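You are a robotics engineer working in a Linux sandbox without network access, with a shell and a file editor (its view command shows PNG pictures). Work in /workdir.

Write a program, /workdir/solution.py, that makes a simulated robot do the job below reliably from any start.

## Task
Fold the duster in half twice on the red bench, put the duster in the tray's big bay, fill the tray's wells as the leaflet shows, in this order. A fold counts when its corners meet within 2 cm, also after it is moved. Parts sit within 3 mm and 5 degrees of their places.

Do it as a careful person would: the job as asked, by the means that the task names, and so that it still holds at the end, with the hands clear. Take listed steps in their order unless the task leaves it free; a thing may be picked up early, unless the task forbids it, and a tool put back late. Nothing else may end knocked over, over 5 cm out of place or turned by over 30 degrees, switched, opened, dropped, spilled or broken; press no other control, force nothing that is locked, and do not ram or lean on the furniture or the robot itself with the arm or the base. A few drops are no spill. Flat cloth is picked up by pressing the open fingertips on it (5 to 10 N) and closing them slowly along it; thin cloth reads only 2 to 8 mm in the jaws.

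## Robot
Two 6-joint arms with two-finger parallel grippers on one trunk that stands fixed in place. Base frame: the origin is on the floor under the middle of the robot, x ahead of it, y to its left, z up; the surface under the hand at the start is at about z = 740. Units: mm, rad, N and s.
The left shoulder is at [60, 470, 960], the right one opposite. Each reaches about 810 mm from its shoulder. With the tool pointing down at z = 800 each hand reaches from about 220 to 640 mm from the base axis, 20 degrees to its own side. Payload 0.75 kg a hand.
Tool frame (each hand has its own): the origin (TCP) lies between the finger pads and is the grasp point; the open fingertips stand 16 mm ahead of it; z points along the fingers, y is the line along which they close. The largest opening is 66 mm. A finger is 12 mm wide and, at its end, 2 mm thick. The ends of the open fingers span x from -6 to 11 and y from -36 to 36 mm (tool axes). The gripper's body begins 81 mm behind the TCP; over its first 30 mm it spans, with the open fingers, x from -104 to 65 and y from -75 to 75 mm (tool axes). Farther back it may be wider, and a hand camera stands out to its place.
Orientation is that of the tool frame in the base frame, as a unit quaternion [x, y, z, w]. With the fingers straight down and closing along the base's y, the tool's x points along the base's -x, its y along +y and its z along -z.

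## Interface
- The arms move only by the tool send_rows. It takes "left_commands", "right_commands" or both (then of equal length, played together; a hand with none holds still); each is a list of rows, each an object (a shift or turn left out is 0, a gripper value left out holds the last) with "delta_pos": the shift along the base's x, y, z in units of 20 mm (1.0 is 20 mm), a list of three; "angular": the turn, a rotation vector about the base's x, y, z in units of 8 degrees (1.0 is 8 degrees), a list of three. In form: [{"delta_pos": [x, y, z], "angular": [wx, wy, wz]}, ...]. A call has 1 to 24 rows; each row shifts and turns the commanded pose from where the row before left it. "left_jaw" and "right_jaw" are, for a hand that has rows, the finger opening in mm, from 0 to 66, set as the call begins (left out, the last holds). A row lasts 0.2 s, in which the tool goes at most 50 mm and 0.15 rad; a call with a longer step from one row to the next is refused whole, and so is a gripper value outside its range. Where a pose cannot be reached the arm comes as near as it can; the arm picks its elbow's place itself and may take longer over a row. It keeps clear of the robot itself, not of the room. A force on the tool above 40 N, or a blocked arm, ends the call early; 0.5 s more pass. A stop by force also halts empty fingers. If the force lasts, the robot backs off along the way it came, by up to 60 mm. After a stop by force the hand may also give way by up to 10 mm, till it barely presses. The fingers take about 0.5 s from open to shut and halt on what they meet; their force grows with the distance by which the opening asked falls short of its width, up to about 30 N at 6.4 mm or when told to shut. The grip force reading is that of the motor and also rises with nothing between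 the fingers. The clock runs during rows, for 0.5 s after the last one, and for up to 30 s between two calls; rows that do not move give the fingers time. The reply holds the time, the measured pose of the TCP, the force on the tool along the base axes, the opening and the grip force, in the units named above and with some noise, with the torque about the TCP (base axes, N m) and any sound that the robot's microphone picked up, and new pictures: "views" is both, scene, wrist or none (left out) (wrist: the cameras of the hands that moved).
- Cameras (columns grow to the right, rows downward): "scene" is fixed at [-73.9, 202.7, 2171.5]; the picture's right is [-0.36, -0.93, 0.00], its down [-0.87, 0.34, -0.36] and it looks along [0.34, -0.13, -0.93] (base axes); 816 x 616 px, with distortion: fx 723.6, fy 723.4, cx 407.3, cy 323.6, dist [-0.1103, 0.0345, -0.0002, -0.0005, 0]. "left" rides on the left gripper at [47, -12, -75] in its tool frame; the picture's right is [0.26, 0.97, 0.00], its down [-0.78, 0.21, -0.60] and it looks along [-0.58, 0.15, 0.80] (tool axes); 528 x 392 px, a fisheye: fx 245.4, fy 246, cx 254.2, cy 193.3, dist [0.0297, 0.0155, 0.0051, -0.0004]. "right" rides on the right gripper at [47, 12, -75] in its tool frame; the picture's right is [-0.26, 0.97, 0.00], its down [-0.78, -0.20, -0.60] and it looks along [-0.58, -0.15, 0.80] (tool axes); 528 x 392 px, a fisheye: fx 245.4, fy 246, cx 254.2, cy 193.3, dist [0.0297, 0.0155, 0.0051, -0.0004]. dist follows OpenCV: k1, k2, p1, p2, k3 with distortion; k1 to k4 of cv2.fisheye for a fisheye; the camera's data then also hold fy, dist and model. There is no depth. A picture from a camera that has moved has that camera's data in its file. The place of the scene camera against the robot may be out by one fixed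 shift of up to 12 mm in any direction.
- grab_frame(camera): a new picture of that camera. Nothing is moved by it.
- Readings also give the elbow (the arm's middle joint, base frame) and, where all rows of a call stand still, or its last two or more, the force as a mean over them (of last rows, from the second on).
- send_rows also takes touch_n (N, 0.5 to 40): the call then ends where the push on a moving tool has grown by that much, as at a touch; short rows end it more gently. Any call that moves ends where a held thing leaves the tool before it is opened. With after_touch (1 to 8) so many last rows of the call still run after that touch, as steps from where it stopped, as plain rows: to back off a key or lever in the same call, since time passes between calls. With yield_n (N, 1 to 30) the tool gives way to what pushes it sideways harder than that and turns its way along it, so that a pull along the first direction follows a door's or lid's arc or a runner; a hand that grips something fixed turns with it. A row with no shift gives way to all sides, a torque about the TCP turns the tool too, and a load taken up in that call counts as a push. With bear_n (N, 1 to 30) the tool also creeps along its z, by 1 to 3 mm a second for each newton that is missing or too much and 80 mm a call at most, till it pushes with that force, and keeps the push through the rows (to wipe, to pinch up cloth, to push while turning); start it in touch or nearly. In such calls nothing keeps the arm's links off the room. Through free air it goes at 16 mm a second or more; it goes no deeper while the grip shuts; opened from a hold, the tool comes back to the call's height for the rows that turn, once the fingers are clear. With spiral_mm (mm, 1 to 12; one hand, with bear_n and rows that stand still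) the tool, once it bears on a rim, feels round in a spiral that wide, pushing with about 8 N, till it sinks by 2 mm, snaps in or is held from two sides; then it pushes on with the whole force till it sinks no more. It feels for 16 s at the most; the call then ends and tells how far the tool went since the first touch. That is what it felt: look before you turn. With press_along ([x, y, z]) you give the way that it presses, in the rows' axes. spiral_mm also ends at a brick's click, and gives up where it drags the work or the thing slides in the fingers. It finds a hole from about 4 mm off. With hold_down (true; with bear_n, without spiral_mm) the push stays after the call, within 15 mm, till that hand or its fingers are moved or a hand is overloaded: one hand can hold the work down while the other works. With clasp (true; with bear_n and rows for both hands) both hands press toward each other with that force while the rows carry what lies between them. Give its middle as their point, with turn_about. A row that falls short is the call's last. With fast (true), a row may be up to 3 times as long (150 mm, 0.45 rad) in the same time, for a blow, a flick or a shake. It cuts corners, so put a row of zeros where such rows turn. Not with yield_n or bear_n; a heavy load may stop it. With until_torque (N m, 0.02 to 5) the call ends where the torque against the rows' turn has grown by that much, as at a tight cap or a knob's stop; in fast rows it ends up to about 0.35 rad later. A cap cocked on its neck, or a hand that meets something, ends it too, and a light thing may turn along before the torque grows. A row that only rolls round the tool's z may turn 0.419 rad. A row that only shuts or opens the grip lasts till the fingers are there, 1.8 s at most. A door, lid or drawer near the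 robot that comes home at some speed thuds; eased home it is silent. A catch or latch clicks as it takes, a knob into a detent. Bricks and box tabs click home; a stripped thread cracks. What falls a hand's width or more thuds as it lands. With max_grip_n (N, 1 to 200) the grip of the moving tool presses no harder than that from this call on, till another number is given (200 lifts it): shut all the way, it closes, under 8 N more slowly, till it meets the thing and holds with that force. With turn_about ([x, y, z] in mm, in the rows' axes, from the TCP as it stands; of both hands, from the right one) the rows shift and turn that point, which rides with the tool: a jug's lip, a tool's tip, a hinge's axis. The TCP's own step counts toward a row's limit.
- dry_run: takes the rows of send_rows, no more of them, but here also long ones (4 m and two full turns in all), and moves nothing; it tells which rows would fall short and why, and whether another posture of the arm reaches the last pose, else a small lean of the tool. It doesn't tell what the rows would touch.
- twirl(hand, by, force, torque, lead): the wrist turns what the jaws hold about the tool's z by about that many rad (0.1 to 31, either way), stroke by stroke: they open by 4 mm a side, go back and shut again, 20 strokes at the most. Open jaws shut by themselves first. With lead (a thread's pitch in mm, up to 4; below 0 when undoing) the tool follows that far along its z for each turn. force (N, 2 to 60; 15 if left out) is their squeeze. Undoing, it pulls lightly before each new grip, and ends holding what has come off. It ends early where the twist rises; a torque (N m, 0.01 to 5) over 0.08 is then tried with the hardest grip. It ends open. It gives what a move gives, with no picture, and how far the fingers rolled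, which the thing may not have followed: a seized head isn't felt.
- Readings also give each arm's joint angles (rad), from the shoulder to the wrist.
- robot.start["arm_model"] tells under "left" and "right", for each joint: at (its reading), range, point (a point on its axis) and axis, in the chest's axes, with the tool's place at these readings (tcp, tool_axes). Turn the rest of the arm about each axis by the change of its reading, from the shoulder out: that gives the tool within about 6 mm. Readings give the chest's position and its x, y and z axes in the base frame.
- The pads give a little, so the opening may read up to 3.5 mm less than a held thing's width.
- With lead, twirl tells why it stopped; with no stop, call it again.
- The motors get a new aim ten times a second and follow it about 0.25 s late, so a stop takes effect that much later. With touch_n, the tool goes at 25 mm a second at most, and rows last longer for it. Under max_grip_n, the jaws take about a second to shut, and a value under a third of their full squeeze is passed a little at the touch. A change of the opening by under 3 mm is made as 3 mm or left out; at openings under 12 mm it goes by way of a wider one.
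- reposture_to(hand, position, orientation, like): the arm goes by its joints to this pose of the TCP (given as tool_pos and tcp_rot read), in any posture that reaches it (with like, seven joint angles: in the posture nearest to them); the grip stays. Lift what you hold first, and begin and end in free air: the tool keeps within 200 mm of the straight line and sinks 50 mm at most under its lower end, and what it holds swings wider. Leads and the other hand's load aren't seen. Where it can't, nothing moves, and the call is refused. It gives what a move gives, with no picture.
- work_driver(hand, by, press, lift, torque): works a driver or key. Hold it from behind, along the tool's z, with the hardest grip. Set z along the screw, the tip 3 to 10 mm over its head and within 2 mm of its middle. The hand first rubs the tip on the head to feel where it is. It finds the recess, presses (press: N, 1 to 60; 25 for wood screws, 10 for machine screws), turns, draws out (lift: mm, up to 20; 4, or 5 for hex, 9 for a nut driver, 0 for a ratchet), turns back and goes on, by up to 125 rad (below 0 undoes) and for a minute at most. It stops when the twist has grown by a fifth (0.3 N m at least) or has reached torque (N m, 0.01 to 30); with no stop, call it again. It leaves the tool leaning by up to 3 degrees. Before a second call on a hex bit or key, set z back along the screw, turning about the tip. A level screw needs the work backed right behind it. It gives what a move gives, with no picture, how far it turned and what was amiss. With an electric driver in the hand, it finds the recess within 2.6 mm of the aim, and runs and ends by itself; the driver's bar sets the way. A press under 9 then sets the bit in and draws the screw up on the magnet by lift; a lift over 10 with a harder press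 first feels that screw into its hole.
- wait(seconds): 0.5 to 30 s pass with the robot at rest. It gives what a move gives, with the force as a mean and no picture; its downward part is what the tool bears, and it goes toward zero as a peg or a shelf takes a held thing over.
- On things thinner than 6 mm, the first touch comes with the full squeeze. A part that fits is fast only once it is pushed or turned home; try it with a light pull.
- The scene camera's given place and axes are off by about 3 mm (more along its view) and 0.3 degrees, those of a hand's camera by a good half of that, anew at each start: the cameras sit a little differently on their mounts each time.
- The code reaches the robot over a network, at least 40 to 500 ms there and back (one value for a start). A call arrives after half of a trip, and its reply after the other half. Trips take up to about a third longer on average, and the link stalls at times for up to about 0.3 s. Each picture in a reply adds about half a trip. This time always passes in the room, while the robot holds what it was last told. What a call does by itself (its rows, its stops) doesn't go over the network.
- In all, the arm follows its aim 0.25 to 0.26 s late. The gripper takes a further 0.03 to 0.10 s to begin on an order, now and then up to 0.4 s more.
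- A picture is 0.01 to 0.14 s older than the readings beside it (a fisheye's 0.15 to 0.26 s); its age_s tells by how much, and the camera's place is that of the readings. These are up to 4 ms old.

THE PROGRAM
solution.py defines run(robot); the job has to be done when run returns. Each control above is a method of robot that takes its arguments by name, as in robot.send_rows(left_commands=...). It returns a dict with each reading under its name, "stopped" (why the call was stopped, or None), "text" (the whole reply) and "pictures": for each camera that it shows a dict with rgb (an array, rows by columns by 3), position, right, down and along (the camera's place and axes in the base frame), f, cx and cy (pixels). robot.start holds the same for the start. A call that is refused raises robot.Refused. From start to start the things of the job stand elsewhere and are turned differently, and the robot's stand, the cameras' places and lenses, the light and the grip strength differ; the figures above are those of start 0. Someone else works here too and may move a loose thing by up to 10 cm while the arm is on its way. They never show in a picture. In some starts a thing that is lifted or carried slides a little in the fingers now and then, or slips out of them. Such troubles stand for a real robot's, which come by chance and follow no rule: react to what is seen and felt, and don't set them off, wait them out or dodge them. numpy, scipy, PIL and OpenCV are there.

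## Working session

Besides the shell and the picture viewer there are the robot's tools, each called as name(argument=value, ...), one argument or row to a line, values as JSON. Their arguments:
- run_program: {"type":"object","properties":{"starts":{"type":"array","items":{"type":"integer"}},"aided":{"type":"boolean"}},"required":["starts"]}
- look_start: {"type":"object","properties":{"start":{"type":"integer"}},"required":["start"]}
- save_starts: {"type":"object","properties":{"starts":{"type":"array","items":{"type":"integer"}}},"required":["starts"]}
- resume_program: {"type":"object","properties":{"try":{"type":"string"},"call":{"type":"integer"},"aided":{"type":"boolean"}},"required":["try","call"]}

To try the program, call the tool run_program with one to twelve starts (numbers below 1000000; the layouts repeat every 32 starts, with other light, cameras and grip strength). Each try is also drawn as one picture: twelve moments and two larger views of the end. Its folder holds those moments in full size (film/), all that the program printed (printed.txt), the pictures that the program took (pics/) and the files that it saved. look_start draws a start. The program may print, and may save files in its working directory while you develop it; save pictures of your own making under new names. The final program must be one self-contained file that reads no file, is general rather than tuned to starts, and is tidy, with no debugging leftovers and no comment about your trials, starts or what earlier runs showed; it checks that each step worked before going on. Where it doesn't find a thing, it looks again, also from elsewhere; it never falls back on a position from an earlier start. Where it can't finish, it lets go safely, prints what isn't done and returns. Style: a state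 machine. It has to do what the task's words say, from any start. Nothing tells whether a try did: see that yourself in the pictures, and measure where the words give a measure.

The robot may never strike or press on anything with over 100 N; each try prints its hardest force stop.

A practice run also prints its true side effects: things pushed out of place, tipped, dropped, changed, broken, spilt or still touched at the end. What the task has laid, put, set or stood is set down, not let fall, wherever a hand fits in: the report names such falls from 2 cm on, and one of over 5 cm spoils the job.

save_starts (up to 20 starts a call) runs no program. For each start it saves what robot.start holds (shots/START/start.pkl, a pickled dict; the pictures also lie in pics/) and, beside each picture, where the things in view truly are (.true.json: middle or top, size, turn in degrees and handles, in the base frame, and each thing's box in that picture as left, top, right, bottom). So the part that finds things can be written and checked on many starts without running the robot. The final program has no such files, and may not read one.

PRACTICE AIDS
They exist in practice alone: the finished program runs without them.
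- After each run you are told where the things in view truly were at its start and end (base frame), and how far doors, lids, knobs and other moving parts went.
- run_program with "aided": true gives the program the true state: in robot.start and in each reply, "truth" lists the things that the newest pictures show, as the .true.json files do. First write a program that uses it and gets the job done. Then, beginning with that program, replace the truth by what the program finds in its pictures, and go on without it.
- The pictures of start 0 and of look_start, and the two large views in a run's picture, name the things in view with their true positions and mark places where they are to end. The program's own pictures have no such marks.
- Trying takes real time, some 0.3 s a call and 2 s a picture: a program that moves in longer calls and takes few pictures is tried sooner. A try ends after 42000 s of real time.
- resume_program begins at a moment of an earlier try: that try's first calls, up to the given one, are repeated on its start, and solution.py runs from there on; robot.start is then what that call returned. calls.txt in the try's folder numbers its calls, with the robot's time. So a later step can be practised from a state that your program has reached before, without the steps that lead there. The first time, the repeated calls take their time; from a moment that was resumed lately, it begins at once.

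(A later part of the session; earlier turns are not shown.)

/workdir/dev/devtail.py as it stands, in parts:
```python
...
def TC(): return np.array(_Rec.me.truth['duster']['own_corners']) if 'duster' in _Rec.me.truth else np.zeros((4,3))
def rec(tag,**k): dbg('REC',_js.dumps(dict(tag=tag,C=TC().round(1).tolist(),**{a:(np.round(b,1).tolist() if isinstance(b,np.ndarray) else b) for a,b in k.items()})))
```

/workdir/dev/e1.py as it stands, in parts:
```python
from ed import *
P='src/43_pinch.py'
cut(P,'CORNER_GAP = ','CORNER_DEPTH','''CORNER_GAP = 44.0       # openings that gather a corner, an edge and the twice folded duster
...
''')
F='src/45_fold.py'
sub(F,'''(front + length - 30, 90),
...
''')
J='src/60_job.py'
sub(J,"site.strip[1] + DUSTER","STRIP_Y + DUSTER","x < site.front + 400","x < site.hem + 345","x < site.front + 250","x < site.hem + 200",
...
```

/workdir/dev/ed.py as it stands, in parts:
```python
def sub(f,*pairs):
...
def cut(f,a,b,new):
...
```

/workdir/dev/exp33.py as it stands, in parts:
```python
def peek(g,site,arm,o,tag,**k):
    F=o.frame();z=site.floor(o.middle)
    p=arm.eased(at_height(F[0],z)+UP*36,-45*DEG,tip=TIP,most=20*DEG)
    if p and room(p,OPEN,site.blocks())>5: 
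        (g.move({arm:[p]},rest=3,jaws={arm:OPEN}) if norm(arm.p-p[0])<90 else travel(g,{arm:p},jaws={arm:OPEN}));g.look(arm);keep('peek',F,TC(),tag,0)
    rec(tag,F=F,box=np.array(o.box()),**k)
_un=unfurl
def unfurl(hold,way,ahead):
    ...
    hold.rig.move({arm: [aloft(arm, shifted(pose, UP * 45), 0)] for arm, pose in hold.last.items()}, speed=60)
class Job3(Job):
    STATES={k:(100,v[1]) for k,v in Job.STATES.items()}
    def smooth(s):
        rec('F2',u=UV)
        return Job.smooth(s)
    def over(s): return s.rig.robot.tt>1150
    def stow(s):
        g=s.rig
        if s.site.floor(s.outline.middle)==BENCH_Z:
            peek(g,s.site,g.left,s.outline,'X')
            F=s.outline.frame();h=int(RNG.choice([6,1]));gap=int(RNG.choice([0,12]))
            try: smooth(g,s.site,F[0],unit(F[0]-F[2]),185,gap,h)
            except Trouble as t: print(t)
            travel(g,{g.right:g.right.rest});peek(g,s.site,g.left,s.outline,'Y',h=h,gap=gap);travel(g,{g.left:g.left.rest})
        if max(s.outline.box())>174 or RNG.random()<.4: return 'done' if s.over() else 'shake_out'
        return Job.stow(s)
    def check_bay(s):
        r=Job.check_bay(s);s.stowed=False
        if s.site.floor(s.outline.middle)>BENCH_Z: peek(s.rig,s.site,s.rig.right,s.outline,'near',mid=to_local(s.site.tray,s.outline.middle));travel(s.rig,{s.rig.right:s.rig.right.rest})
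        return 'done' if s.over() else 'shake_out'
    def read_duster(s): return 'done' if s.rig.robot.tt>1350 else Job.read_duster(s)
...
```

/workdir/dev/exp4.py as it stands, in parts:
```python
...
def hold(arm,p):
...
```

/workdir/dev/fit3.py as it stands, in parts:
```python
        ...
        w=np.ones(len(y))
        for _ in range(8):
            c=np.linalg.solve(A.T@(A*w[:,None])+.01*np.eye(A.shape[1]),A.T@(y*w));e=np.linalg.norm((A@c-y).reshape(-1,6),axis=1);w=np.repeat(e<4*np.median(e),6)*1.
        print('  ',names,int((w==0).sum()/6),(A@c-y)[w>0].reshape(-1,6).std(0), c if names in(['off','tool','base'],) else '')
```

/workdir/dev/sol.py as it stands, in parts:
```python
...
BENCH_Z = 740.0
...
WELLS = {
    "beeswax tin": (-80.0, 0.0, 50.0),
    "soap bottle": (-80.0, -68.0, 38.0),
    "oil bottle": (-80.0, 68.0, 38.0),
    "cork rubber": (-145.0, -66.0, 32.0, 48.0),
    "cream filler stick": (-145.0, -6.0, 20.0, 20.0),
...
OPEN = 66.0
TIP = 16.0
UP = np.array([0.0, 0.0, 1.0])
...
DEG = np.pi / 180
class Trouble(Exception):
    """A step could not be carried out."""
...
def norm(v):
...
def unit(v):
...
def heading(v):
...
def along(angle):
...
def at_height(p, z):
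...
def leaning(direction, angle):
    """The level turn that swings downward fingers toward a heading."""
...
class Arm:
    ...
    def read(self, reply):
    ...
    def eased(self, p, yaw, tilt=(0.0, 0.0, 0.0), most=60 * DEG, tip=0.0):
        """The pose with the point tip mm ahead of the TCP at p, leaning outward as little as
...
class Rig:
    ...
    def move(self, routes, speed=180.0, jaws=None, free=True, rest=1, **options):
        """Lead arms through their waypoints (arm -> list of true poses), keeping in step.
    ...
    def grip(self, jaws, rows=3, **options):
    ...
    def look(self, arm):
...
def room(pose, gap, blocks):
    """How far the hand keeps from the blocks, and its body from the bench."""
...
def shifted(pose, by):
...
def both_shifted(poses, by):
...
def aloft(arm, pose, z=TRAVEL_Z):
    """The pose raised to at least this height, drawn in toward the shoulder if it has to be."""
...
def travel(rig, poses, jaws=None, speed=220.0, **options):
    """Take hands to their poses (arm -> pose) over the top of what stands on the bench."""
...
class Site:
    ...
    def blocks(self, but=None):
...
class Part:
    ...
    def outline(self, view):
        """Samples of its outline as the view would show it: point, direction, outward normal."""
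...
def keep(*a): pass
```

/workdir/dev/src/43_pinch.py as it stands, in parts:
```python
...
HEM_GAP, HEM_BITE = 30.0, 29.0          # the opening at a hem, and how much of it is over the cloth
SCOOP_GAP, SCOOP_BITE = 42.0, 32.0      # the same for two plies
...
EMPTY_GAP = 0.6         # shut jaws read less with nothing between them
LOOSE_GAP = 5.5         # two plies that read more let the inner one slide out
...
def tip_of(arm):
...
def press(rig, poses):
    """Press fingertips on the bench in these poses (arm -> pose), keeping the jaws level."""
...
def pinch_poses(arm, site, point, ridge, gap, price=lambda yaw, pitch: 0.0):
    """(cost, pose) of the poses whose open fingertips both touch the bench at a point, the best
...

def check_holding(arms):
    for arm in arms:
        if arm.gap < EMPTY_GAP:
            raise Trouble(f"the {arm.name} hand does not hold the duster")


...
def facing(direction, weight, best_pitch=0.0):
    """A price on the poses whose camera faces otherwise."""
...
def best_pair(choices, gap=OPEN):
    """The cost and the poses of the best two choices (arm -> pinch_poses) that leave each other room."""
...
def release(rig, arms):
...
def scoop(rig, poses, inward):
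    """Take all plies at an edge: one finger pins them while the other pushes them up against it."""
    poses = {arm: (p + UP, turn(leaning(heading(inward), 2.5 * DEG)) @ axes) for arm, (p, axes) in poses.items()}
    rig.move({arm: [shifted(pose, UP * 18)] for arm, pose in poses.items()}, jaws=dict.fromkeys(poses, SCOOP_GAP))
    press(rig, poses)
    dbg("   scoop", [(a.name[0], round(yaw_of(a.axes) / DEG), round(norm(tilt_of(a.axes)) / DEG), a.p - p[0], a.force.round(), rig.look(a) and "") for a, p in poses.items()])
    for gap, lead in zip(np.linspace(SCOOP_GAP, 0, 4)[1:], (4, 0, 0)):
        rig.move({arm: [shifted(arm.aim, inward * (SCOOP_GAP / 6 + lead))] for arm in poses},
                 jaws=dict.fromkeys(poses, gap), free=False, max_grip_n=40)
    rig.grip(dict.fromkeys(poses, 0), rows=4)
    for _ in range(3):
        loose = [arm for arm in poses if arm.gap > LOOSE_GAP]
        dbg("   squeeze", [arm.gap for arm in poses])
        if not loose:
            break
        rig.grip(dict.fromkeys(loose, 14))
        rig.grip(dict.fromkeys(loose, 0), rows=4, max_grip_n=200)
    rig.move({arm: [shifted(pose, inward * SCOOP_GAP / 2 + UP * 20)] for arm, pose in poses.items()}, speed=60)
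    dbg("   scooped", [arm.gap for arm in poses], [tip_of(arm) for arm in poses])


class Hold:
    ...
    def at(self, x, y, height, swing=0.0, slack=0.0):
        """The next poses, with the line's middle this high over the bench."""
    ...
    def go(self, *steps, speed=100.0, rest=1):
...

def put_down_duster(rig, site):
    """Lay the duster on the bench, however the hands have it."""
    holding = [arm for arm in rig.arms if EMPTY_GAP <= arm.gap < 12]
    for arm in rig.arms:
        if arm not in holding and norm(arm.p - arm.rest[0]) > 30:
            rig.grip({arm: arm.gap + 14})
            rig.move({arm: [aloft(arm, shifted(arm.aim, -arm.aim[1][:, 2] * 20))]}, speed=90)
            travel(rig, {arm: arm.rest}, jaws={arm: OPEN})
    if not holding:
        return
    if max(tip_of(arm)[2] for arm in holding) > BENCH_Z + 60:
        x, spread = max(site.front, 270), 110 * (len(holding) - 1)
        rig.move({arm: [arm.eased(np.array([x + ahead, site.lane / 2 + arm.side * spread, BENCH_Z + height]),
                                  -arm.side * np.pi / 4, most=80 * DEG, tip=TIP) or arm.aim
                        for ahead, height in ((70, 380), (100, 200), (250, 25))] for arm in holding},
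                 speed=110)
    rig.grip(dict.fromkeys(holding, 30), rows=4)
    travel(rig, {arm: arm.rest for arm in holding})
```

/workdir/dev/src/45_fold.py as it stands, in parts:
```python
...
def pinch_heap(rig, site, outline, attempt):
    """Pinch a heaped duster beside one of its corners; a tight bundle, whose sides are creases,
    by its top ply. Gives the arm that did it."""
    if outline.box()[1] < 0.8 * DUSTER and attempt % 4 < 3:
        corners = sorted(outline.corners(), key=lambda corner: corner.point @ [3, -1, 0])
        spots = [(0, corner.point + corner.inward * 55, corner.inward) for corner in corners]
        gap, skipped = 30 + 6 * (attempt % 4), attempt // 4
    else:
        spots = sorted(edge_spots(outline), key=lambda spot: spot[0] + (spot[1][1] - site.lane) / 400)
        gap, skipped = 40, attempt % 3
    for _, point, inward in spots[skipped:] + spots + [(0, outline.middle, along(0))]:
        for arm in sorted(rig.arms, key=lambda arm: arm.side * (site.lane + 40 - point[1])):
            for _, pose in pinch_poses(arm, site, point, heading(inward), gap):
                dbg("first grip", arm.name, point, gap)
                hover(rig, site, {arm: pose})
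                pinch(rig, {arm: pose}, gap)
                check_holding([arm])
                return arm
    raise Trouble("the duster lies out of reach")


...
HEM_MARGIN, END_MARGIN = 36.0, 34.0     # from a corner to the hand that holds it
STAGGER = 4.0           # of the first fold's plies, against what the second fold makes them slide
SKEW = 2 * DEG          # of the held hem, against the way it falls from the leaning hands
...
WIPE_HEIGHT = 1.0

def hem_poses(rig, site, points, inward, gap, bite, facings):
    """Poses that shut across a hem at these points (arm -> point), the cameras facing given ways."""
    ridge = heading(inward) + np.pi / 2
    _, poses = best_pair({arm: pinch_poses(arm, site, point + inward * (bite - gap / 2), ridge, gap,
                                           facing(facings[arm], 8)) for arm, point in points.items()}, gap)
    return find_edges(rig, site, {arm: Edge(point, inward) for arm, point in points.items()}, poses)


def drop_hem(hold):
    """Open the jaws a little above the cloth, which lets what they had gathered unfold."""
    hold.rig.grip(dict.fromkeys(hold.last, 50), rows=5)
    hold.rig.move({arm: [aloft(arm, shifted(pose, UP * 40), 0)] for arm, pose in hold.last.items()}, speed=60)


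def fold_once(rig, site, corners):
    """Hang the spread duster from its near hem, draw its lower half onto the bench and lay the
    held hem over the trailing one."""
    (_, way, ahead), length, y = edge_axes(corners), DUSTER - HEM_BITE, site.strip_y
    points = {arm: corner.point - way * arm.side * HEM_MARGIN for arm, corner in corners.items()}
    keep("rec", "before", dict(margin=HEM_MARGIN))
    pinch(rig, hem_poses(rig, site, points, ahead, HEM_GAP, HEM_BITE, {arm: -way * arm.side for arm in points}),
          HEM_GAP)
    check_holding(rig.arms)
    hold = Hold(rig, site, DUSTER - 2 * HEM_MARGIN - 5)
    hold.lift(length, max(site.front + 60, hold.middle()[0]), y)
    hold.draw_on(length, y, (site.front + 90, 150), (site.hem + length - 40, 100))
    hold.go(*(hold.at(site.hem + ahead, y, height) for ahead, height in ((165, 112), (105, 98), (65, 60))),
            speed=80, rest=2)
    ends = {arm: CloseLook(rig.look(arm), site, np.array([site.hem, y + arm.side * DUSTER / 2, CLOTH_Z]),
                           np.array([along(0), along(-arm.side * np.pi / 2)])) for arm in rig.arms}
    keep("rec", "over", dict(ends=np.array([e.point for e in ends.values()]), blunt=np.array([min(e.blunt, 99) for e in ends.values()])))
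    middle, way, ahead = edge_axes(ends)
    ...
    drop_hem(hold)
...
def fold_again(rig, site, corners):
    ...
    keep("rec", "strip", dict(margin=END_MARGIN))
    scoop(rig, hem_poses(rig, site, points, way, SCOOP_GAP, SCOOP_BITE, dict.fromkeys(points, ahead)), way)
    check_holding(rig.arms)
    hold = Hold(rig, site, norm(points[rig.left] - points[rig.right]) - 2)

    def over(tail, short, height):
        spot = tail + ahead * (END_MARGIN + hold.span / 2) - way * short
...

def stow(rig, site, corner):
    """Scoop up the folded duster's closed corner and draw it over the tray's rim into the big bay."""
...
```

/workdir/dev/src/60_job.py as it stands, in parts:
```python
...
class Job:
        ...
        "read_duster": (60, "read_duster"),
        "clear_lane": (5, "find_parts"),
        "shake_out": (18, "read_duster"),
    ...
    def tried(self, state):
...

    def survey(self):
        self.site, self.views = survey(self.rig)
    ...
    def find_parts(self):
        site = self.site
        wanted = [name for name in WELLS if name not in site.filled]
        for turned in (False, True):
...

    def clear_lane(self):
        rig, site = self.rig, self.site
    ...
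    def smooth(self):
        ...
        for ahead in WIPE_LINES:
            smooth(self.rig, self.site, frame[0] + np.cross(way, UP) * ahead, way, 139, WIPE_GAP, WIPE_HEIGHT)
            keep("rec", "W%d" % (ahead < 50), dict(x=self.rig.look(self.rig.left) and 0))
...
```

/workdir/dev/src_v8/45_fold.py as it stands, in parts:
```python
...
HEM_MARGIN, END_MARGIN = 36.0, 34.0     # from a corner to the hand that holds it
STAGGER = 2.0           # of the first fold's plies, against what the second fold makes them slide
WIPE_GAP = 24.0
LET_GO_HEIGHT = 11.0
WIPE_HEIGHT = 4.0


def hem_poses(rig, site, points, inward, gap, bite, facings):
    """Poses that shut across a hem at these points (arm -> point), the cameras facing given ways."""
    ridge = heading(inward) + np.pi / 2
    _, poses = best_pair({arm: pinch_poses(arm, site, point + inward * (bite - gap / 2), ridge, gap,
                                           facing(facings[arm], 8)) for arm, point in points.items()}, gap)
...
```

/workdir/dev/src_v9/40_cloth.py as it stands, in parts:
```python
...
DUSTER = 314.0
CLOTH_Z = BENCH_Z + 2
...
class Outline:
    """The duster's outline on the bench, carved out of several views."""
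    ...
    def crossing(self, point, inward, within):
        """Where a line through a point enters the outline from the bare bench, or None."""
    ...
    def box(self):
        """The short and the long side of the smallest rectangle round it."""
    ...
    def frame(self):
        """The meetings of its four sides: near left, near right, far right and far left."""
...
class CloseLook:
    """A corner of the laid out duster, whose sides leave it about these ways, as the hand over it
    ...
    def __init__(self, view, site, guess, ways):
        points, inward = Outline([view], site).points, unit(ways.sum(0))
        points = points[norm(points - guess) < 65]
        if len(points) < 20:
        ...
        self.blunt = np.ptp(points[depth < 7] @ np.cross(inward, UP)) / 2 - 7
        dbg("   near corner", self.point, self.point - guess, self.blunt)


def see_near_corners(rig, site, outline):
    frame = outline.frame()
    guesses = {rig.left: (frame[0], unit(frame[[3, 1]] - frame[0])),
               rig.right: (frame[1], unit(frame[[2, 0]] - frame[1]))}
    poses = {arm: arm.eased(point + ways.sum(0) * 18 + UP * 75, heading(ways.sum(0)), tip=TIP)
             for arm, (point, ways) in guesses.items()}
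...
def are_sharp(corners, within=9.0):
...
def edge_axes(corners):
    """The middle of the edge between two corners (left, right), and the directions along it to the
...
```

```bash
cd /workdir/dev; cat > e2.py <<'E'
from ed import *
F='src/45_fold.py'
cut(F,'STAGGER = 4.0','def hem_poses','''STAGGER = 2.0           # of the first fold's plies, against what the second fold makes them slide
# The ways of the held edge, as (distance from the trailing edge, height). Their tops set the crease.
FIRST_ARC = ((138, 140), (160, 116), (98, 98), (58, 60))
SECOND_ARC = ((135, 135), (160, 132), (117, 100), (78, 60))
WIPE_GAP = 24.0
WIPE_LINES = (115, 27)  # from the near edge
LET_GO_HEIGHT = 11.0


''')
cut(F,'    hold.go(*(hold.at(site.hem + ahead, y, height)','    drop_hem(hold)','''    middle, way, ahead = np.array([site.hem + 10, y, CLOTH_Z]), along(np.pi / 2), along(0)

    def over(short, height):
        return hold.at(*(middle + ahead * short + way * STAGGER)[:2], height, heading(ahead))

    for arc in (FIRST_ARC[1:], FIRST_ARC):
        hold.go(*(over(*step) for step in arc), speed=80, rest=2)
        ends = {arm: CloseLook(rig.look(arm), site, middle + way * arm.side * DUSTER / 2,
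                               np.array([ahead, -way * arm.side])) for arm in rig.arms}
        keep("rec", "over", dict(ends=np.array([e.point for e in ends.values()]), blunt=np.array([min(e.blunt, 99) for e in ends.values()])))
        middle, way, ahead = edge_axes(ends)
        if not are_sharp(ends) or abs(2 * norm(ends[rig.left].point - middle) - DUSTER + 6) > 20:
            hold.go(hold.at(site.hem + length - 40, y, 90), hold.at(site.hem + length, y, 12))
            release(rig, rig.arms)
            raise Trouble("the duster's trailing hem did not lie flat")
    for _ in range(2):
        hold.go(over(HEM_BITE - 6, 30), speed=60, rest=2)
''')
cut(F,'    def over(tail, short, height)','def stow','''    tail = corner + way * 146

    def over(short, height):
        spot = tail + ahead * (END_MARGIN + hold.span / 2) - way * short
        return hold.at(*spot[:2], height, heading(way))

    for arc in (((134, 80), (187, 160), *SECOND_ARC[1:]), SECOND_ARC):
        hold.go(*(over(*step) for step in arc), speed=80, rest=2)
        seen = CloseLook(rig.look(rig.left), site, tail, np.array([ahead, -way]))
        tail, ahead = seen.point, unit(ahead + 2 * seen.side())
        way = np.cross(UP, ahead)
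        keep("rec", "over", dict(ends=seen.point, blunt=np.array([seen.blunt]), gaps=[a.gap for a in rig.arms], a=round(heading(ahead) / DEG)))
    keep("rec", "again", dict(ends=tail))
    lay_end(hold, over, way)
    keep("rec", "laid", dict(h=LET_GO_HEIGHT, x=rig.look(rig.left) and 0))


def lay_end(hold, over, way):
    rig = hold.rig
    beyond = over(-12, LET_GO_HEIGHT)
    for short, rise in ((20, 9), (12, 0)):
        hold.go(both_shifted(beyond, UP * rise - way * (SCOOP_BITE + short)), speed=60, rest=2)
    keep("rec", "down2", dict(tips=np.array([tip_of(a) for a in rig.arms]), x=rig.look(rig.left) and 0))
    rig.grip(dict.fromkeys(rig.arms, 18), rows=4)
    rig.move({arm: [pose, aloft(arm, shifted(pose, UP * 50), 0)] for arm, pose in beyond.items()}, speed=50)


def smooth(rig, site, end, way):
    """Stroke the twice folded duster flat, this way toward a point of its open end, while the
    right hand holds its crease down."""
    arm, holder = rig.arms
    stroke, back = way * 88, heading(-way)
    _, poses = best_pair({
        arm: [(cost, pose) for cost, pose in pinch_poses(arm, site, end - way * 68, back, WIPE_GAP,
                                                         facing(way, 3, -28 * DEG))
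              if room(shifted(pose, stroke), WIPE_GAP, site.blocks()) > 5],
        holder: pinch_poses(holder, site, end - way * 139, back, 14, facing(-way, 3, -21 * DEG))}, WIPE_GAP)
    if not poses:
        raise Trouble("the hands have no room to smooth the duster")
    travel(rig, {arm: shifted(poses[arm], UP * 45 + way * 40), holder: shifted(poses[holder], UP * 30)},
           jaws={arm: WIPE_GAP, holder: 14})
    press(rig, {holder: shifted(poses[holder], UP * 2)})
    rig.move({arm: [shifted(poses[arm], UP * 24)]})
    rig.move({arm: [shifted(poses[arm], step) for step in (UP, stroke + UP, stroke + UP * 55)]}, speed=50)
    rig.move({holder: [shifted(poses[holder], UP * 50)]}, speed=80)


''')
sub(F,'''    if outline.box()[1] < 0.8 * DUSTER and attempt % 4 < 3:''','''    width, length = outline.box()
    if (length < 0.8 * DUSTER or attempt and width < 0.55 * DUSTER) and attempt % 4 < 3:''')
sub('src/40_cloth.py','''        points, inward = Outline([view], site).points, unit(ways.sum(0))
        points = points[norm(points - guess) < 65]''','''        self.outline, inward = Outline([view], site), unit(ways.sum(0))
        points = self.outline.points[norm(self.outline.points - guess) < 65]''','''self.point - guess, self.blunt)
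''','''self.point - guess, self.blunt)

    def side(self):
        """The way that its first side runs, if enough of that shows."""
        marks = [self.outline.crossing(self.point + self.ways[0] * far, self.ways[1], 25) for far in range(15, 140, 10)]
        marks = np.array([mark for mark in marks if mark is not None])
        return unit(marks[-3:].mean(0) - marks[:3].mean(0)) if len(marks) > 6 else self.ways[0]
''')
P='src/43_pinch.py'
sub(P,'        if arm.gap < EMPTY_GAP:','        if not holds_cloth(arm):','def check_holding(arms):','''def holds_cloth(arm):
    return EMPTY_GAP <= arm.gap < 12


def check_holding(arms):''','if EMPTY_GAP <= arm.gap < 12]','if holds_cloth(arm)]',
'''    for _ in range(3):
        loose''','''    for _ in range(8):
        loose''','def put_down_duster(rig, site):','def put_down_duster(rig, site, y):','site.lane / 2 + arm.side * spread','y + arm.side * spread',
'on the bench, however','on the bench at this y, however')
sub(F,'''ahead)), way)
    check_holding(rig.arms)
''','''ahead)), way)
    check_holding(rig.arms)
    if rig.left.gap > LOOSE_GAP + 1:
        raise Trouble("the left hand does not hold both plies fast")
''')
J='src/60_job.py'
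sub(J,'put_down_duster(rig, site)','put_down_duster(rig, site, site.lane / 2)',', way, 139, WIPE_GAP, WIPE_HEIGHT)',', way)',
'''        "clear_lane": (5''','''        "uncover": (2, "read_duster"),
        "clear_lane": (5''',
'''        site = self.site
        self.name = next((part.name for part in sorted(''','''        site, self.name = self.site, None
        if self.may_cover_parts() and self.tried("uncover") < 2:
            return "uncover"
        self.name = next((part.name for part in sorted(''',
'''    def survey(self):''','''    def may_cover_parts(self):
        gaps = [norm((self.outline.points - part.middle)[:, :2]).min() for part in self.site.parts.values()]
        return len(gaps) < len(WELLS) or min(gaps) < 28

    def survey(self):''',
'''    def clear_lane(self):''','''    def uncover(self):
        """Lift the duster off what lies under it and lay it beside the tray."""
        arm = pinch_heap(self.rig, self.site, self.outline, self.tried("uncover") - 1)
        self.rig.move({arm: [aloft(arm, arm.aim, BENCH_Z + 240)]}, speed=80)
        put_down_duster(self.rig, self.site, self.site.tray[1] + 230)
        return "find_parts"

    def clear_lane(self):''')
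s=open('exp33.py').read()
a=s.index('_un=unfurl');b=s.index('class Job3')
s=s[:a]+'''_un=lay_end
def lay_end(hold,over,way):
    global UV
    UV=int(RNG.choice(2))
    if UV: return _un(hold,over,way)
    for _ in range(2): hold.go(over(34,28),speed=60,rest=2)
    keep("rec", "down2", dict(tips=np.array([tip_of(a) for a in hold.rig.arms]), x=hold.rig.look(hold.rig.left) and 0))
    drop_hem(hold)
'''+s[b:]
a=s.index("            F=s.outline.frame();h=");b=s.index("        if max(s.outline.box())>174")
s=s[:a]+"            travel(g,{g.left:g.left.rest})\n"+s[b:]
s=s.replace('u=UV','p=UV').replace("    rec(tag,F=F","""        for a,yaw,t,b,h in ((1,-90,35,-35,22),(2,0,0,10,50)):
            q=arm.eased(at_height(F[0],z)+along(0)*15*(a==1)+along(-np.pi/2)*20*(a==2)+along(yaw*DEG)*b+UP*h,yaw*DEG,leaning(yaw*DEG,t*DEG),tip=TIP,most=15*DEG)
            if tag=='X' and q and room(q,OPEN,site.blocks())>5: g.move({arm:[q]},rest=3);g.look(arm);keep('peek',F,TC(),tag,a)
    rec(tag,F=F""").replace('tt>1150','tt>1000').replace('tt>1350','tt>1200')
open('exp34.py','w').write(s)
E
python3 e2.py; ./build.sh exp34.py; python3 lint.py; sed -i "s/^    if t=='over' and 'gaps' in r: line+=\(.*\)/    if t=='over' and 'gaps' in r: gg=\1\n    if t=='F2': line+=gg/" r13.py; cd ../tmp && python3 -c "
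import sys;sys.path.insert(0,'..');import solution"
```

```text
UNDEFINED lay_end UV
UNDEFINED lay_end RNG
UNDEFINED smooth UV
UNDEFINED stow RNG
unused ['_b64', '_time', '_zl', 'lattice', 'restore']
unused attrs ['__getattr__']
```

run_program(
  starts=[124,125,126,127,128,129,130,131,132,133,137,155],
  aided=true,
)

```text
start 124: the program ran to its end; ended at 1302 s after 623 calls; force stops 0; side effects: none; picture: runs/057_start124/film.png
truly, at the start (base frame, mm): duster middle [436.0, 12.0, 755.0], its own corners [[400.0, 124.0, 741.0], [429.0, 31.0, 740.0], [490.0, -133.0, 741.0], [380.0, 40.0, 741.0]], 28% lying open; red bench top [590.0, 0.0, 740.0], turned -90.0 degrees; tray's big bay top [531.0, -305.0, 748.0], turned -90.0 degrees; oil bottle middle [762.0, 392.0, 785.0], turned -27.0 degrees; beeswax tin middle [503.0, 380.0, 758.0], turned -121.0 degrees; soap bottle middle [630.0, 336.0, 785.0], turned 57.0 degrees; black filler stick middle [281.0, 151.0, 768.0], turned 2.0 degrees; red filler stick middle [286.0, 332.0, 768.0], turned -118.0 degrees; cream filler stick middle [365.0, 340.0, 768.0], turned -96.0 degrees; cork rubber middle [457.0, 258.0, 765.0], turned -172.0 degrees; wooden kit tray middle [468.0, -305.0, 756.0], turned -90.0 degrees
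truly, at the end (base frame, mm): duster middle [534.0, -1.0, 746.0], its own corners [[373.0, -120.0, 742.0], [581.0, -82.0, 767.0], [582.0, 192.0, 767.0], [596.0, -75.0, 781.0]], 40% lying open; red bench top [590.0, 0.0, 740.0], turned -90.0 degrees; tray's big bay top [531.0, -305.0, 748.0], turned -90.0 degrees; oil bottle middle [762.0, 392.0, 785.0], turned -27.0 degrees; beeswax tin middle [503.0, 380.0, 758.0], turned -121.0 degrees; soap bottle middle [630.0, 336.0, 785.0], turned 57.0 degrees; black filler stick middle [310.0, 461.0, 768.0], turned 87.0 degrees; red filler stick middle [286.0, 332.0, 768.0], turned -118.0 degrees; cream filler stick middle [365.0, 340.0, 768.0], turned -96.0 degrees; cork rubber middle [451.0, 462.0, 765.0], turned 179.0 degrees; wooden kit tray middle [468.0, -305.0, 756.0], turned -90.0 degrees

start 125: the program ran to its end; ended at 1334 s after 615 calls; force stops 0; side effects: none; picture: runs/057_start125/film.png
truly, at the start (base frame, mm): duster middle [443.0, -89.0, 755.0], its own corners [[359.0, -1.0, 741.0], [446.0, -57.0, 741.0], [582.0, -114.0, 741.0], [406.0, -152.0, 740.0]], 25% lying open; red bench top [590.0, -100.0, 740.0], turned -90.0 degrees; tray's big bay top [531.0, -405.0, 748.0], turned -90.0 degrees; oil bottle middle [529.0, 251.0, 785.0], turned 134.0 degrees; beeswax tin middle [537.0, 121.0, 758.0], turned -114.0 degrees; soap bottle middle [303.0, 152.0, 785.0], turned -2.0 degrees; black filler stick middle [604.0, 238.0, 768.0], turned -4.0 degrees; red filler stick middle [337.0, 334.0, 768.0], turned 167.0 degrees; cream filler stick middle [371.0, 273.0, 768.0], turned -25.0 degrees; cork rubber middle [420.0, 364.0, 765.0], turned 35.0 degrees; wooden kit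 tray middle [468.0, -405.0, 756.0], turned -90.0 degrees
truly, at the end (base frame, mm): duster middle [523.0, 58.0, 747.0], its own corners [[350.0, -58.0, 746.0], [580.0, -71.0, 748.0], [562.0, 156.0, 754.0], [457.0, 224.0, 749.0]], 61% lying open; red bench top [590.0, -100.0, 740.0], turned -90.0 degrees; tray's big bay top [531.0, -405.0, 748.0], turned -90.0 degrees; oil bottle middle [538.0, 340.0, 785.0], turned 148.0 degrees; beeswax tin middle [613.0, 380.0, 758.0], turned -164.0 degrees; soap bottle middle [472.0, 439.0, 785.0], turned 44.0 degrees; black filler stick middle [617.0, 460.0, 768.0], turned 0.0 degrees; red filler stick middle [337.0, 334.0, 768.0], turned 167.0 degrees; cream filler stick middle [375.0, 459.0, 768.0], turned -3.0 degrees; cork rubber middle [420.0, 364.0, 765.0], turned 35.0 degrees; wooden kit tray middle [468.0, -405.0, 756.0], turned -90.0 degrees

start 126: the program ran to its end; ended at 1311 s after 620 calls; force stops 0; side effects: none; picture: runs/057_start126/film.png
truly, at the start (base frame, mm): duster middle [519.0, 5.0, 755.0], its own corners [[464.0, 106.0, 741.0], [529.0, 43.0, 741.0], [633.0, -99.0, 741.0], [447.0, -16.0, 741.0]], 26% lying open; red bench top [590.0, 0.0, 740.0], turned -90.0 degrees; tray's big bay top [531.0, -305.0, 748.0], turned -90.0 degrees; oil bottle middle [405.0, 254.0, 785.0], turned -33.0 degrees; beeswax tin middle [343.0, 433.0, 758.0], turned 163.0 degrees; soap bottle middle [415.0, 369.0, 785.0], turned -11.0 degrees; black filler stick middle [430.0, 462.0, 768.0], turned -116.0 degrees; red filler stick middle [405.0, 181.0, 768.0], turned -7.0 degrees; cream filler stick middle [631.0, 141.0, 768.0], turned 159.0 degrees; cork rubber middle [334.0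, 177.0, 765.0], turned -50.0 degrees; wooden kit tray middle [468.0, -305.0, 756.0], turned -90.0 degrees
truly, at the end (base frame, mm): duster middle [544.0, 40.0, 751.0], its own corners [[517.0, 38.0, 777.0], [591.0, 174.0, 741.0], [585.0, -105.0, 762.0], [418.0, 43.0, 748.0]], 30% lying open; red bench top [590.0, 0.0, 740.0], turned -90.0 degrees; tray's big bay top [531.0, -305.0, 748.0], turned -90.0 degrees; oil bottle middle [334.0, 338.0, 785.0], turned -29.0 degrees; soap bottle middle [415.0, 369.0, 785.0], turned -11.0 degrees; cream filler stick middle [641.0, 459.0, 768.0], turned 177.0 degrees; cork rubber middle [315.0, 519.0, 765.0], turned 11.0 degrees; wooden kit tray middle [468.0, -305.0, 756.0], turned -90.0 degrees

start 127: the program ran to its end; ended at 1209 s after 573 calls; force stops 0; side effects: none; picture: runs/057_start127/film.png
truly, at the start (base frame, mm): duster middle [525.0, 76.0, 756.0], its own corners [[525.0, 192.0, 741.0], [533.0, 78.0, 740.0], [546.0, -70.0, 741.0], [521.0, 134.0, 769.0]], 23% lying open; red bench top [590.0, 0.0, 740.0], turned -90.0 degrees; tray's big bay top [531.0, -305.0, 748.0], turned -90.0 degrees; oil bottle middle [384.0, 300.0, 785.0], turned -99.0 degrees; beeswax tin middle [427.0, 388.0, 758.0], turned 97.0 degrees; soap bottle middle [688.0, 347.0, 785.0], turned 161.0 degrees; black filler stick middle [495.0, 274.0, 768.0], turned 59.0 degrees; red filler stick middle [649.0, 449.0, 768.0], turned -146.0 degrees; cream filler stick middle [322.0, 144.0, 768.0], turned -42.0 degrees; cork rubber middle [500.0, 356.0, 765.0], turned -11.0 degrees; wooden kit tray middle [468.0, -305.0, 756.0], turned -90.0 degrees
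truly, at the end (base frame, mm): duster middle [523.0, -313.0, 751.0], its own corners [[441.0, -242.0, 753.0], [452.0, -240.0, 763.0], [454.0, -249.0, 768.0], [440.0, -243.0, 749.0]], 26% lying open; red bench top [590.0, 0.0, 740.0], turned -90.0 degrees; tray's big bay top [531.0, -305.0, 748.0], turned -90.0 degrees; oil bottle middle [356.0, 339.0, 785.0], turned -92.0 degrees; beeswax tin middle [427.0, 388.0, 758.0], turned 97.0 degrees; soap bottle middle [688.0, 347.0, 785.0], turned 161.0 degrees; black filler stick middle [500.0, 456.0, 768.0], turned 89.0 degrees; red filler stick middle [649.0, 449.0, 768.0], turned -146.0 degrees; cream filler stick middle [317.0, 457.0, 768.0], turned -3.0 degrees; cork rubber middle [500.0, 356.0, 765.0], turned -11.0 degrees; wooden kit tray middle [468.0, -305.0, 756.0], turned -90.0 degrees

start 128: the program ran to its end; ended at 1294 s after 634 calls; force stops 0; side effects: none; picture: runs/057_start128/film.png
truly, at the start (base frame, mm): duster middle [460.0, 19.0, 753.0], its own corners [[466.0, 135.0, 741.0], [474.0, 26.0, 741.0], [545.0, -109.0, 741.0], [373.0, 38.0, 741.0]], 30% lying open; red bench top [590.0, 0.0, 740.0], turned -90.0 degrees; tray's big bay top [531.0, -305.0, 748.0], turned -90.0 degrees; oil bottle middle [653.0, 193.0, 785.0], turned -113.0 degrees; beeswax tin middle [526.0, 196.0, 758.0], turned -110.0 degrees; soap bottle middle [447.0, 315.0, 785.0], turned -22.0 degrees; black filler stick middle [384.0, 401.0, 768.0], turned -100.0 degrees; red filler stick middle [317.0, 324.0, 768.0], turned 31.0 degrees; cream filler stick middle [546.0, 433.0, 768.0], turned 94.0 degrees; cork rubber middle [712.0, 349.0, 765.0], turned 49.0 degrees; wooden kit tray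 middle [468.0, -305.0, 756.0], turned -90.0 degrees
truly, at the end (base frame, mm): duster middle [494.0, 40.0, 746.0], its own corners [[639.0, -94.0, 743.0], [641.0, 165.0, 741.0], [340.0, 187.0, 741.0], [381.0, -115.0, 753.0]], 78% lying open; red bench top [590.0, 0.0, 740.0], turned -90.0 degrees; tray's big bay top [531.0, -305.0, 748.0], turned -90.0 degrees; oil bottle middle [638.0, 395.0, 785.0], turned -100.0 degrees; beeswax tin middle [541.0, 336.0, 758.0], turned 164.0 degrees; soap bottle middle [447.0, 315.0, 785.0], turned -22.0 degrees; black filler stick middle [384.0, 401.0, 768.0], turned -100.0 degrees; red filler stick middle [317.0, 324.0, 768.0], turned 31.0 degrees; cream filler stick middle [546.0, 433.0, 768.0], turned 94.0 degrees; cork rubber middle [712.0, 349.0, 765.0], turned 49.0 degrees; wooden kit tray middle [468.0, -305.0, 756.0], turned -90.0 degrees

start 129: the program ran to its end; ended at 1250 s after 580 calls; force stops 0; side effects: none; picture: runs/057_start129/film.png
truly, at the start (base frame, mm): duster middle [446.0, 19.0, 756.0], its own corners [[381.0, 109.0, 741.0], [427.0, 23.0, 740.0], [535.0, -111.0, 741.0], [404.0, 47.0, 755.0]], 25% lying open; red bench top [590.0, 0.0, 740.0], turned -90.0 degrees; tray's big bay top [531.0, -305.0, 748.0], turned -90.0 degrees; oil bottle middle [349.0, 535.0, 785.0], turned -66.0 degrees; beeswax tin middle [296.0, 302.0, 758.0], turned 84.0 degrees; soap bottle middle [503.0, 524.0, 785.0], turned -138.0 degrees; black filler stick middle [569.0, 447.0, 768.0], turned 129.0 degrees; red filler stick middle [766.0, 416.0, 768.0], turned 10.0 degrees; cream filler stick middle [461.0, 318.0, 768.0], turned -81.0 degrees; cork rubber middle [309.0, 435.0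, 765.0], turned -19.0 degrees; wooden kit tray middle [468.0, -305.0, 756.0], turned -90.0 degrees
truly, at the end (base frame, mm): duster middle [495.0, 38.0, 744.0], its own corners [[584.0, 182.0, 752.0], [360.0, 202.0, 741.0], [340.0, -106.0, 753.0], [578.0, -117.0, 744.0]], 79% lying open; red bench top [590.0, 0.0, 740.0], turned -90.0 degrees; tray's big bay top [531.0, -305.0, 748.0], turned -90.0 degrees; oil bottle middle [349.0, 535.0, 785.0], turned -66.0 degrees; beeswax tin middle [301.0, 338.0, 758.0], turned 95.0 degrees; soap bottle middle [503.0, 524.0, 785.0], turned -138.0 degrees; black filler stick middle [569.0, 447.0, 768.0], turned 129.0 degrees; red filler stick middle [766.0, 416.0, 768.0], turned 10.0 degrees; cream filler stick middle [462.0, 455.0, 768.0], turned -94.0 degrees; cork rubber middle [309.0, 435.0, 765.0], turned -19.0 degrees; wooden kit tray middle [468.0, -305.0, 756.0], turned -90.0 degrees

start 130: the program ran to its end; ended at 1026 s after 514 calls; force stops 0; side effects: none; picture: runs/057_start130/film.png
truly, at the start (base frame, mm): duster middle [424.0, 24.0, 756.0], its own corners [[374.0, 139.0, 741.0], [428.0, 52.0, 741.0], [540.0, -75.0, 741.0], [369.0, -31.0, 741.0]], 28% lying open; red bench top [590.0, 0.0, 740.0], turned -90.0 degrees; tray's big bay top [531.0, -305.0, 748.0], turned -90.0 degrees; oil bottle middle [562.0, 277.0, 785.0], turned 127.0 degrees; beeswax tin middle [434.0, 355.0, 758.0], turned -161.0 degrees; soap bottle middle [307.0, 137.0, 785.0], turned 36.0 degrees; black filler stick middle [438.0, 263.0, 768.0], turned -83.0 degrees; red filler stick middle [629.0, 354.0, 768.0], turned 22.0 degrees; cream filler stick middle [547.0, 397.0, 768.0], turned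 122.0 degrees; cork rubber middle [761.0, 399.0, 765.0], turned -66.0 degrees; wooden kit tray middle [468.0, -305.0, 756.0], turned -90.0 degrees
truly, at the end (base frame, mm): duster middle [392.0, 21.0, 743.0], its own corners [[308.0, 80.0, 741.0], [333.0, 107.0, 742.0], [319.0, 101.0, 744.0], [311.0, 92.0, 741.0]], 26% lying open; red bench top [590.0, 0.0, 740.0], turned -90.0 degrees; tray's big bay top [531.0, -305.0, 748.0], turned -90.0 degrees; oil bottle middle [617.0, 437.0, 785.0], turned 144.0 degrees; beeswax tin middle [434.0, 355.0, 758.0], turned -161.0 degrees; soap bottle middle [315.0, 339.0, 785.0], turned 58.0 degrees; black filler stick middle [436.0, 458.0, 768.0], turned -93.0 degrees; red filler stick middle [629.0, 354.0, 768.0], turned 22.0 degrees; cream filler stick middle [547.0, 397.0, 768.0], turned 122.0 degrees; cork rubber middle [761.0, 399.0, 765.0], turned -66.0 degrees; wooden kit tray middle [468.0, -305.0, 756.0], turned -90.0 degrees

start 131: the program ran to its end; ended at 1216 s after 601 calls; force stops 0; side effects: none; picture: runs/057_start131/film.png
truly, at the start (base frame, mm): duster middle [518.0, -63.0, 756.0], its own corners [[445.0, 23.0, 741.0], [501.0, -57.0, 740.0], [627.0, -187.0, 741.0], [463.0, -45.0, 743.0]], 27% lying open; red bench top [590.0, -100.0, 740.0], turned -90.0 degrees; tray's big bay top [531.0, -405.0, 748.0], turned -90.0 degrees; oil bottle middle [700.0, 301.0, 785.0], turned 159.0 degrees; beeswax tin middle [442.0, 166.0, 758.0], turned -165.0 degrees; soap bottle middle [307.0, 291.0, 785.0], turned 91.0 degrees; black filler stick middle [586.0, 153.0, 768.0], turned -157.0 degrees; red filler stick middle [641.0, 239.0, 768.0], turned 174.0 degrees;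 cream filler stick middle [658.0, 166.0, 768.0], turned -71.0 degrees; cork rubber middle [484.0, 240.0, 765.0], turned 102.0 degrees; wooden kit tray middle [468.0, -405.0, 756.0], turned -90.0 degrees
truly, at the end (base frame, mm): duster middle [533.0, -391.0, 752.0], its own corners [[459.0, -319.0, 749.0], [471.0, -310.0, 762.0], [495.0, -307.0, 772.0], [457.0, -323.0, 753.0]], 26% lying open; red bench top [590.0, -100.0, 740.0], turned -90.0 degrees; tray's big bay top [531.0, -405.0, 748.0], turned -90.0 degrees; oil bottle middle [700.0, 301.0, 785.0], turned 159.0 degrees; beeswax tin middle [439.0, 339.0, 758.0], turned -144.0 degrees; soap bottle middle [315.0, 341.0, 785.0], turned 105.0 degrees; black filler stick middle [558.0, 458.0, 768.0], turned -91.0 degrees; red filler stick middle [638.0, 459.0, 768.0], turned 179.0 degrees; cream filler stick middle [721.0, 458.0, 768.0], turned 0.0 degrees; cork rubber middle [478.0, 460.0, 765.0], turned 88.0 degrees; wooden kit tray middle [468.0, -405.0, 756.0], turned -90.0 degrees

start 132: the program ran to its end; ended at 1228 s after 620 calls; force stops 0; side effects: none; picture: runs/057_start132/film.png
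truly, at the start (base frame, mm): duster middle [565.0, -54.0, 757.0], its own corners [[480.0, 28.0, 741.0], [552.0, -52.0, 741.0], [697.0, -179.0, 741.0], [504.0, -21.0, 755.0]], 28% lying open; red bench top [640.0, -100.0, 740.0], turned -90.0 degrees; tray's big bay top [581.0, -405.0, 748.0], turned -90.0 degrees; oil bottle middle [621.0, 299.0, 785.0], turned -147.0 degrees; beeswax tin middle [512.0, 137.0, 758.0], turned -15.0 degrees; soap bottle middle [367.0, 132.0, 785.0], turned 89.0 degrees; black filler stick middle [439.0, 316.0, 768.0], turned 103.0 degrees; red filler stick middle [578.0, 360.0, 768.0], turned 30.0 degrees; cream filler stick middle [612.0, 224.0, 768.0], turned 61.0 degrees; cork rubber middle [336.0, 281.0, 765.0], turned 176.0 degrees; wooden kit tray middle [518.0, -405.0, 756.0], turned -90.0 degrees
truly, at the end (base frame, mm): duster middle [486.0, 45.0, 744.0], its own corners [[652.0, 177.0, 756.0], [579.0, -80.0, 742.0], [328.0, -100.0, 741.0], [361.0, 204.0, 741.0]], 78% lying open; red bench top [640.0, -100.0, 740.0], turned -90.0 degrees; tray's big bay top [581.0, -405.0, 748.0], turned -90.0 degrees; oil bottle middle [664.0, 325.0, 785.0], turned -141.0 degrees; beeswax tin middle [505.0, 403.0, 758.0], turned 17.0 degrees; soap bottle middle [344.0, 343.0, 785.0], turned 111.0 degrees; black filler stick middle [439.0, 316.0, 768.0], turned 103.0 degrees; red filler stick middle [578.0, 360.0, 768.0], turned 30.0 degrees; cream filler stick middle [602.0, 465.0, 768.0], turned 132.0 degrees; cork rubber middle [341.0, 463.0, 765.0], turned 180.0 degrees; wooden kit tray middle [518.0, -405.0, 756.0], turned -90.0 degrees

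start 133: the program ran to its end; ended at 1089 s after 517 calls; force stops 0; side effects: none; picture: runs/057_start133/film.png
truly, at the start (base frame, mm): duster middle [592.0, 29.0, 756.0], its own corners [[552.0, 136.0, 741.0], [588.0, 42.0, 741.0], [671.0, -122.0, 741.0], [517.0, 56.0, 741.0]], 30% lying open; red bench top [640.0, 0.0, 740.0], turned -90.0 degrees; tray's big bay top [581.0, -305.0, 748.0], turned -90.0 degrees; oil bottle middle [447.0, 431.0, 785.0], turned -155.0 degrees; beeswax tin middle [666.0, 414.0, 758.0], turned -17.0 degrees; soap bottle middle [567.0, 413.0, 785.0], turned 164.0 degrees; black filler stick middle [423.0, 226.0, 768.0], turned 161.0 degrees; red filler stick middle [379.0, 504.0, 768.0], turned -71.0 degrees; cream filler stick middle [472.0, 175.0, 768.0], turned 56.0 degrees; cork rubber middle [694.0, 305.0, 765.0], turned 119.0 degrees; wooden kit tray middle [518.0, -305.0, 756.0], turned -90.0 degrees
truly, at the end (base frame, mm): duster middle [576.0, -310.0, 752.0], its own corners [[506.0, -241.0, 760.0], [492.0, -244.0, 752.0], [494.0, -239.0, 753.0], [504.0, -235.0, 762.0]], 25% lying open; red bench top [640.0, 0.0, 740.0], turned -90.0 degrees; tray's big bay top [581.0, -305.0, 748.0], turned -90.0 degrees; oil bottle middle [447.0, 431.0, 785.0], turned -155.0 degrees; beeswax tin middle [666.0, 414.0, 758.0], turned -17.0 degrees; soap bottle middle [567.0, 413.0, 785.0], turned 164.0 degrees; cork rubber middle [694.0, 305.0, 765.0], turned 119.0 degrees; wooden kit tray middle [518.0, -305.0, 756.0], turned -90.0 degrees

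start 137: the program ran to its end; ended at 1057 s after 545 calls; force stops 0; side effects: none; picture: runs/057_start137/film.png
truly, at the start (base frame, mm): duster middle [566.0, -36.0, 757.0], its own corners [[491.0, 70.0, 743.0], [550.0, 9.0, 741.0], [670.0, -139.0, 741.0], [524.0, -24.0, 776.0]], 21% lying open; red bench top [690.0, -50.0, 740.0], turned -90.0 degrees; tray's big bay top [631.0, -355.0, 748.0], turned -90.0 degrees; oil bottle middle [477.0, 84.0, 785.0], turned -81.0 degrees; beeswax tin middle [706.0, 173.0, 758.0], turned -22.0 degrees; soap bottle middle [541.0, 240.0, 785.0], turned 150.0 degrees; black filler stick middle [568.0, 92.0, 768.0], turned -81.0 degrees; red filler stick middle [491.0, 404.0, 768.0], turned -154.0 degrees; cream filler stick middle [694.0, 355.0, 768.0], turned 36.0 degrees; cork rubber middle [588.0, 355.0, 765.0], turned -76.0 degrees; wooden kit tray middle [568.0, -355.0, 756.0], turned -90.0 degrees
truly, at the end (base frame, mm): duster middle [472.0, 19.0, 744.0], its own corners [[382.0, 93.0, 741.0], [397.0, 89.0, 756.0], [383.0, 66.0, 741.0], [389.0, 70.0, 741.0]], 27% lying open; red bench top [690.0, -50.0, 740.0], turned -90.0 degrees; tray's big bay top [631.0, -355.0, 748.0], turned -90.0 degrees; oil bottle middle [435.0, 339.0, 785.0], turned -60.0 degrees; beeswax tin middle [718.0, 461.0, 758.0], turned -23.0 degrees; soap bottle middle [517.0, 321.0, 785.0], turned 162.0 degrees; black filler stick middle [576.0, 461.0, 768.0], turned -2.0 degrees; red filler stick middle [491.0, 404.0, 768.0], turned -154.0 degrees; cream filler stick middle [694.0, 356.0, 768.0], turned 38.0 degrees; cork rubber middle [588.0, 355.0, 765.0], turned -76.0 degrees; wooden kit tray middle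 [568.0, -355.0, 756.0], turned -90.0 degrees

start 155: the program ran to its end; ended at 1245 s after 605 calls; force stops 0; side effects: none; picture: runs/057_start155/film.png
truly, at the start (base frame, mm): duster middle [450.0, -40.0, 755.0], its own corners [[356.0, 73.0, 775.0], [451.0, -32.0, 740.0], [603.0, -102.0, 741.0], [399.0, -21.0, 756.0]], 25% lying open; red bench top [590.0, -100.0, 740.0], turned -90.0 degrees; oil bottle middle [364.0, 323.0, 785.0], turned -81.0 degrees; beeswax tin middle [374.0, 41.0, 758.0], turned 26.0 degrees; soap bottle middle [534.0, 156.0, 785.0], turned 173.0 degrees; black filler stick middle [461.0, 370.0, 768.0], turned -38.0 degrees; red filler stick middle [526.0, 255.0, 768.0], turned -63.0 degrees; cream filler stick middle [584.0, 162.0, 768.0], turned -159.0 degrees; cork rubber middle [564.0, 342.0, 765.0], turned -63.0 degrees; wooden kit tray middle [468.0, -405.0, 756.0], turned -90.0 degrees
truly, at the end (base frame, mm): duster middle [552.0, 3.0, 752.0], its own corners [[472.0, -65.0, 746.0], [581.0, 199.0, 761.0], [521.0, -29.0, 741.0], [488.0, -110.0, 745.0]], 27% lying open; red bench top [590.0, -100.0, 740.0], turned -90.0 degrees; tray's big bay top [531.0, -405.0, 748.0], turned -90.0 degrees; oil bottle middle [364.0, 323.0, 785.0], turned -81.0 degrees; beeswax tin middle [392.0, 399.0, 758.0], turned 25.0 degrees; soap bottle middle [654.0, 341.0, 785.0], turned -169.0 degrees; black filler stick middle [461.0, 370.0, 768.0], turned -38.0 degrees; red filler stick middle [537.0, 459.0, 768.0], turned 0.0 degrees; cream filler stick middle [614.0, 460.0, 768.0], turned -41.0 degrees; cork rubber middle [564.0, 342.0, 765.0], turned -63.0 degrees; wooden kit tray middle [468.0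, -405.0, 756.0], turned -90.0 degrees
```

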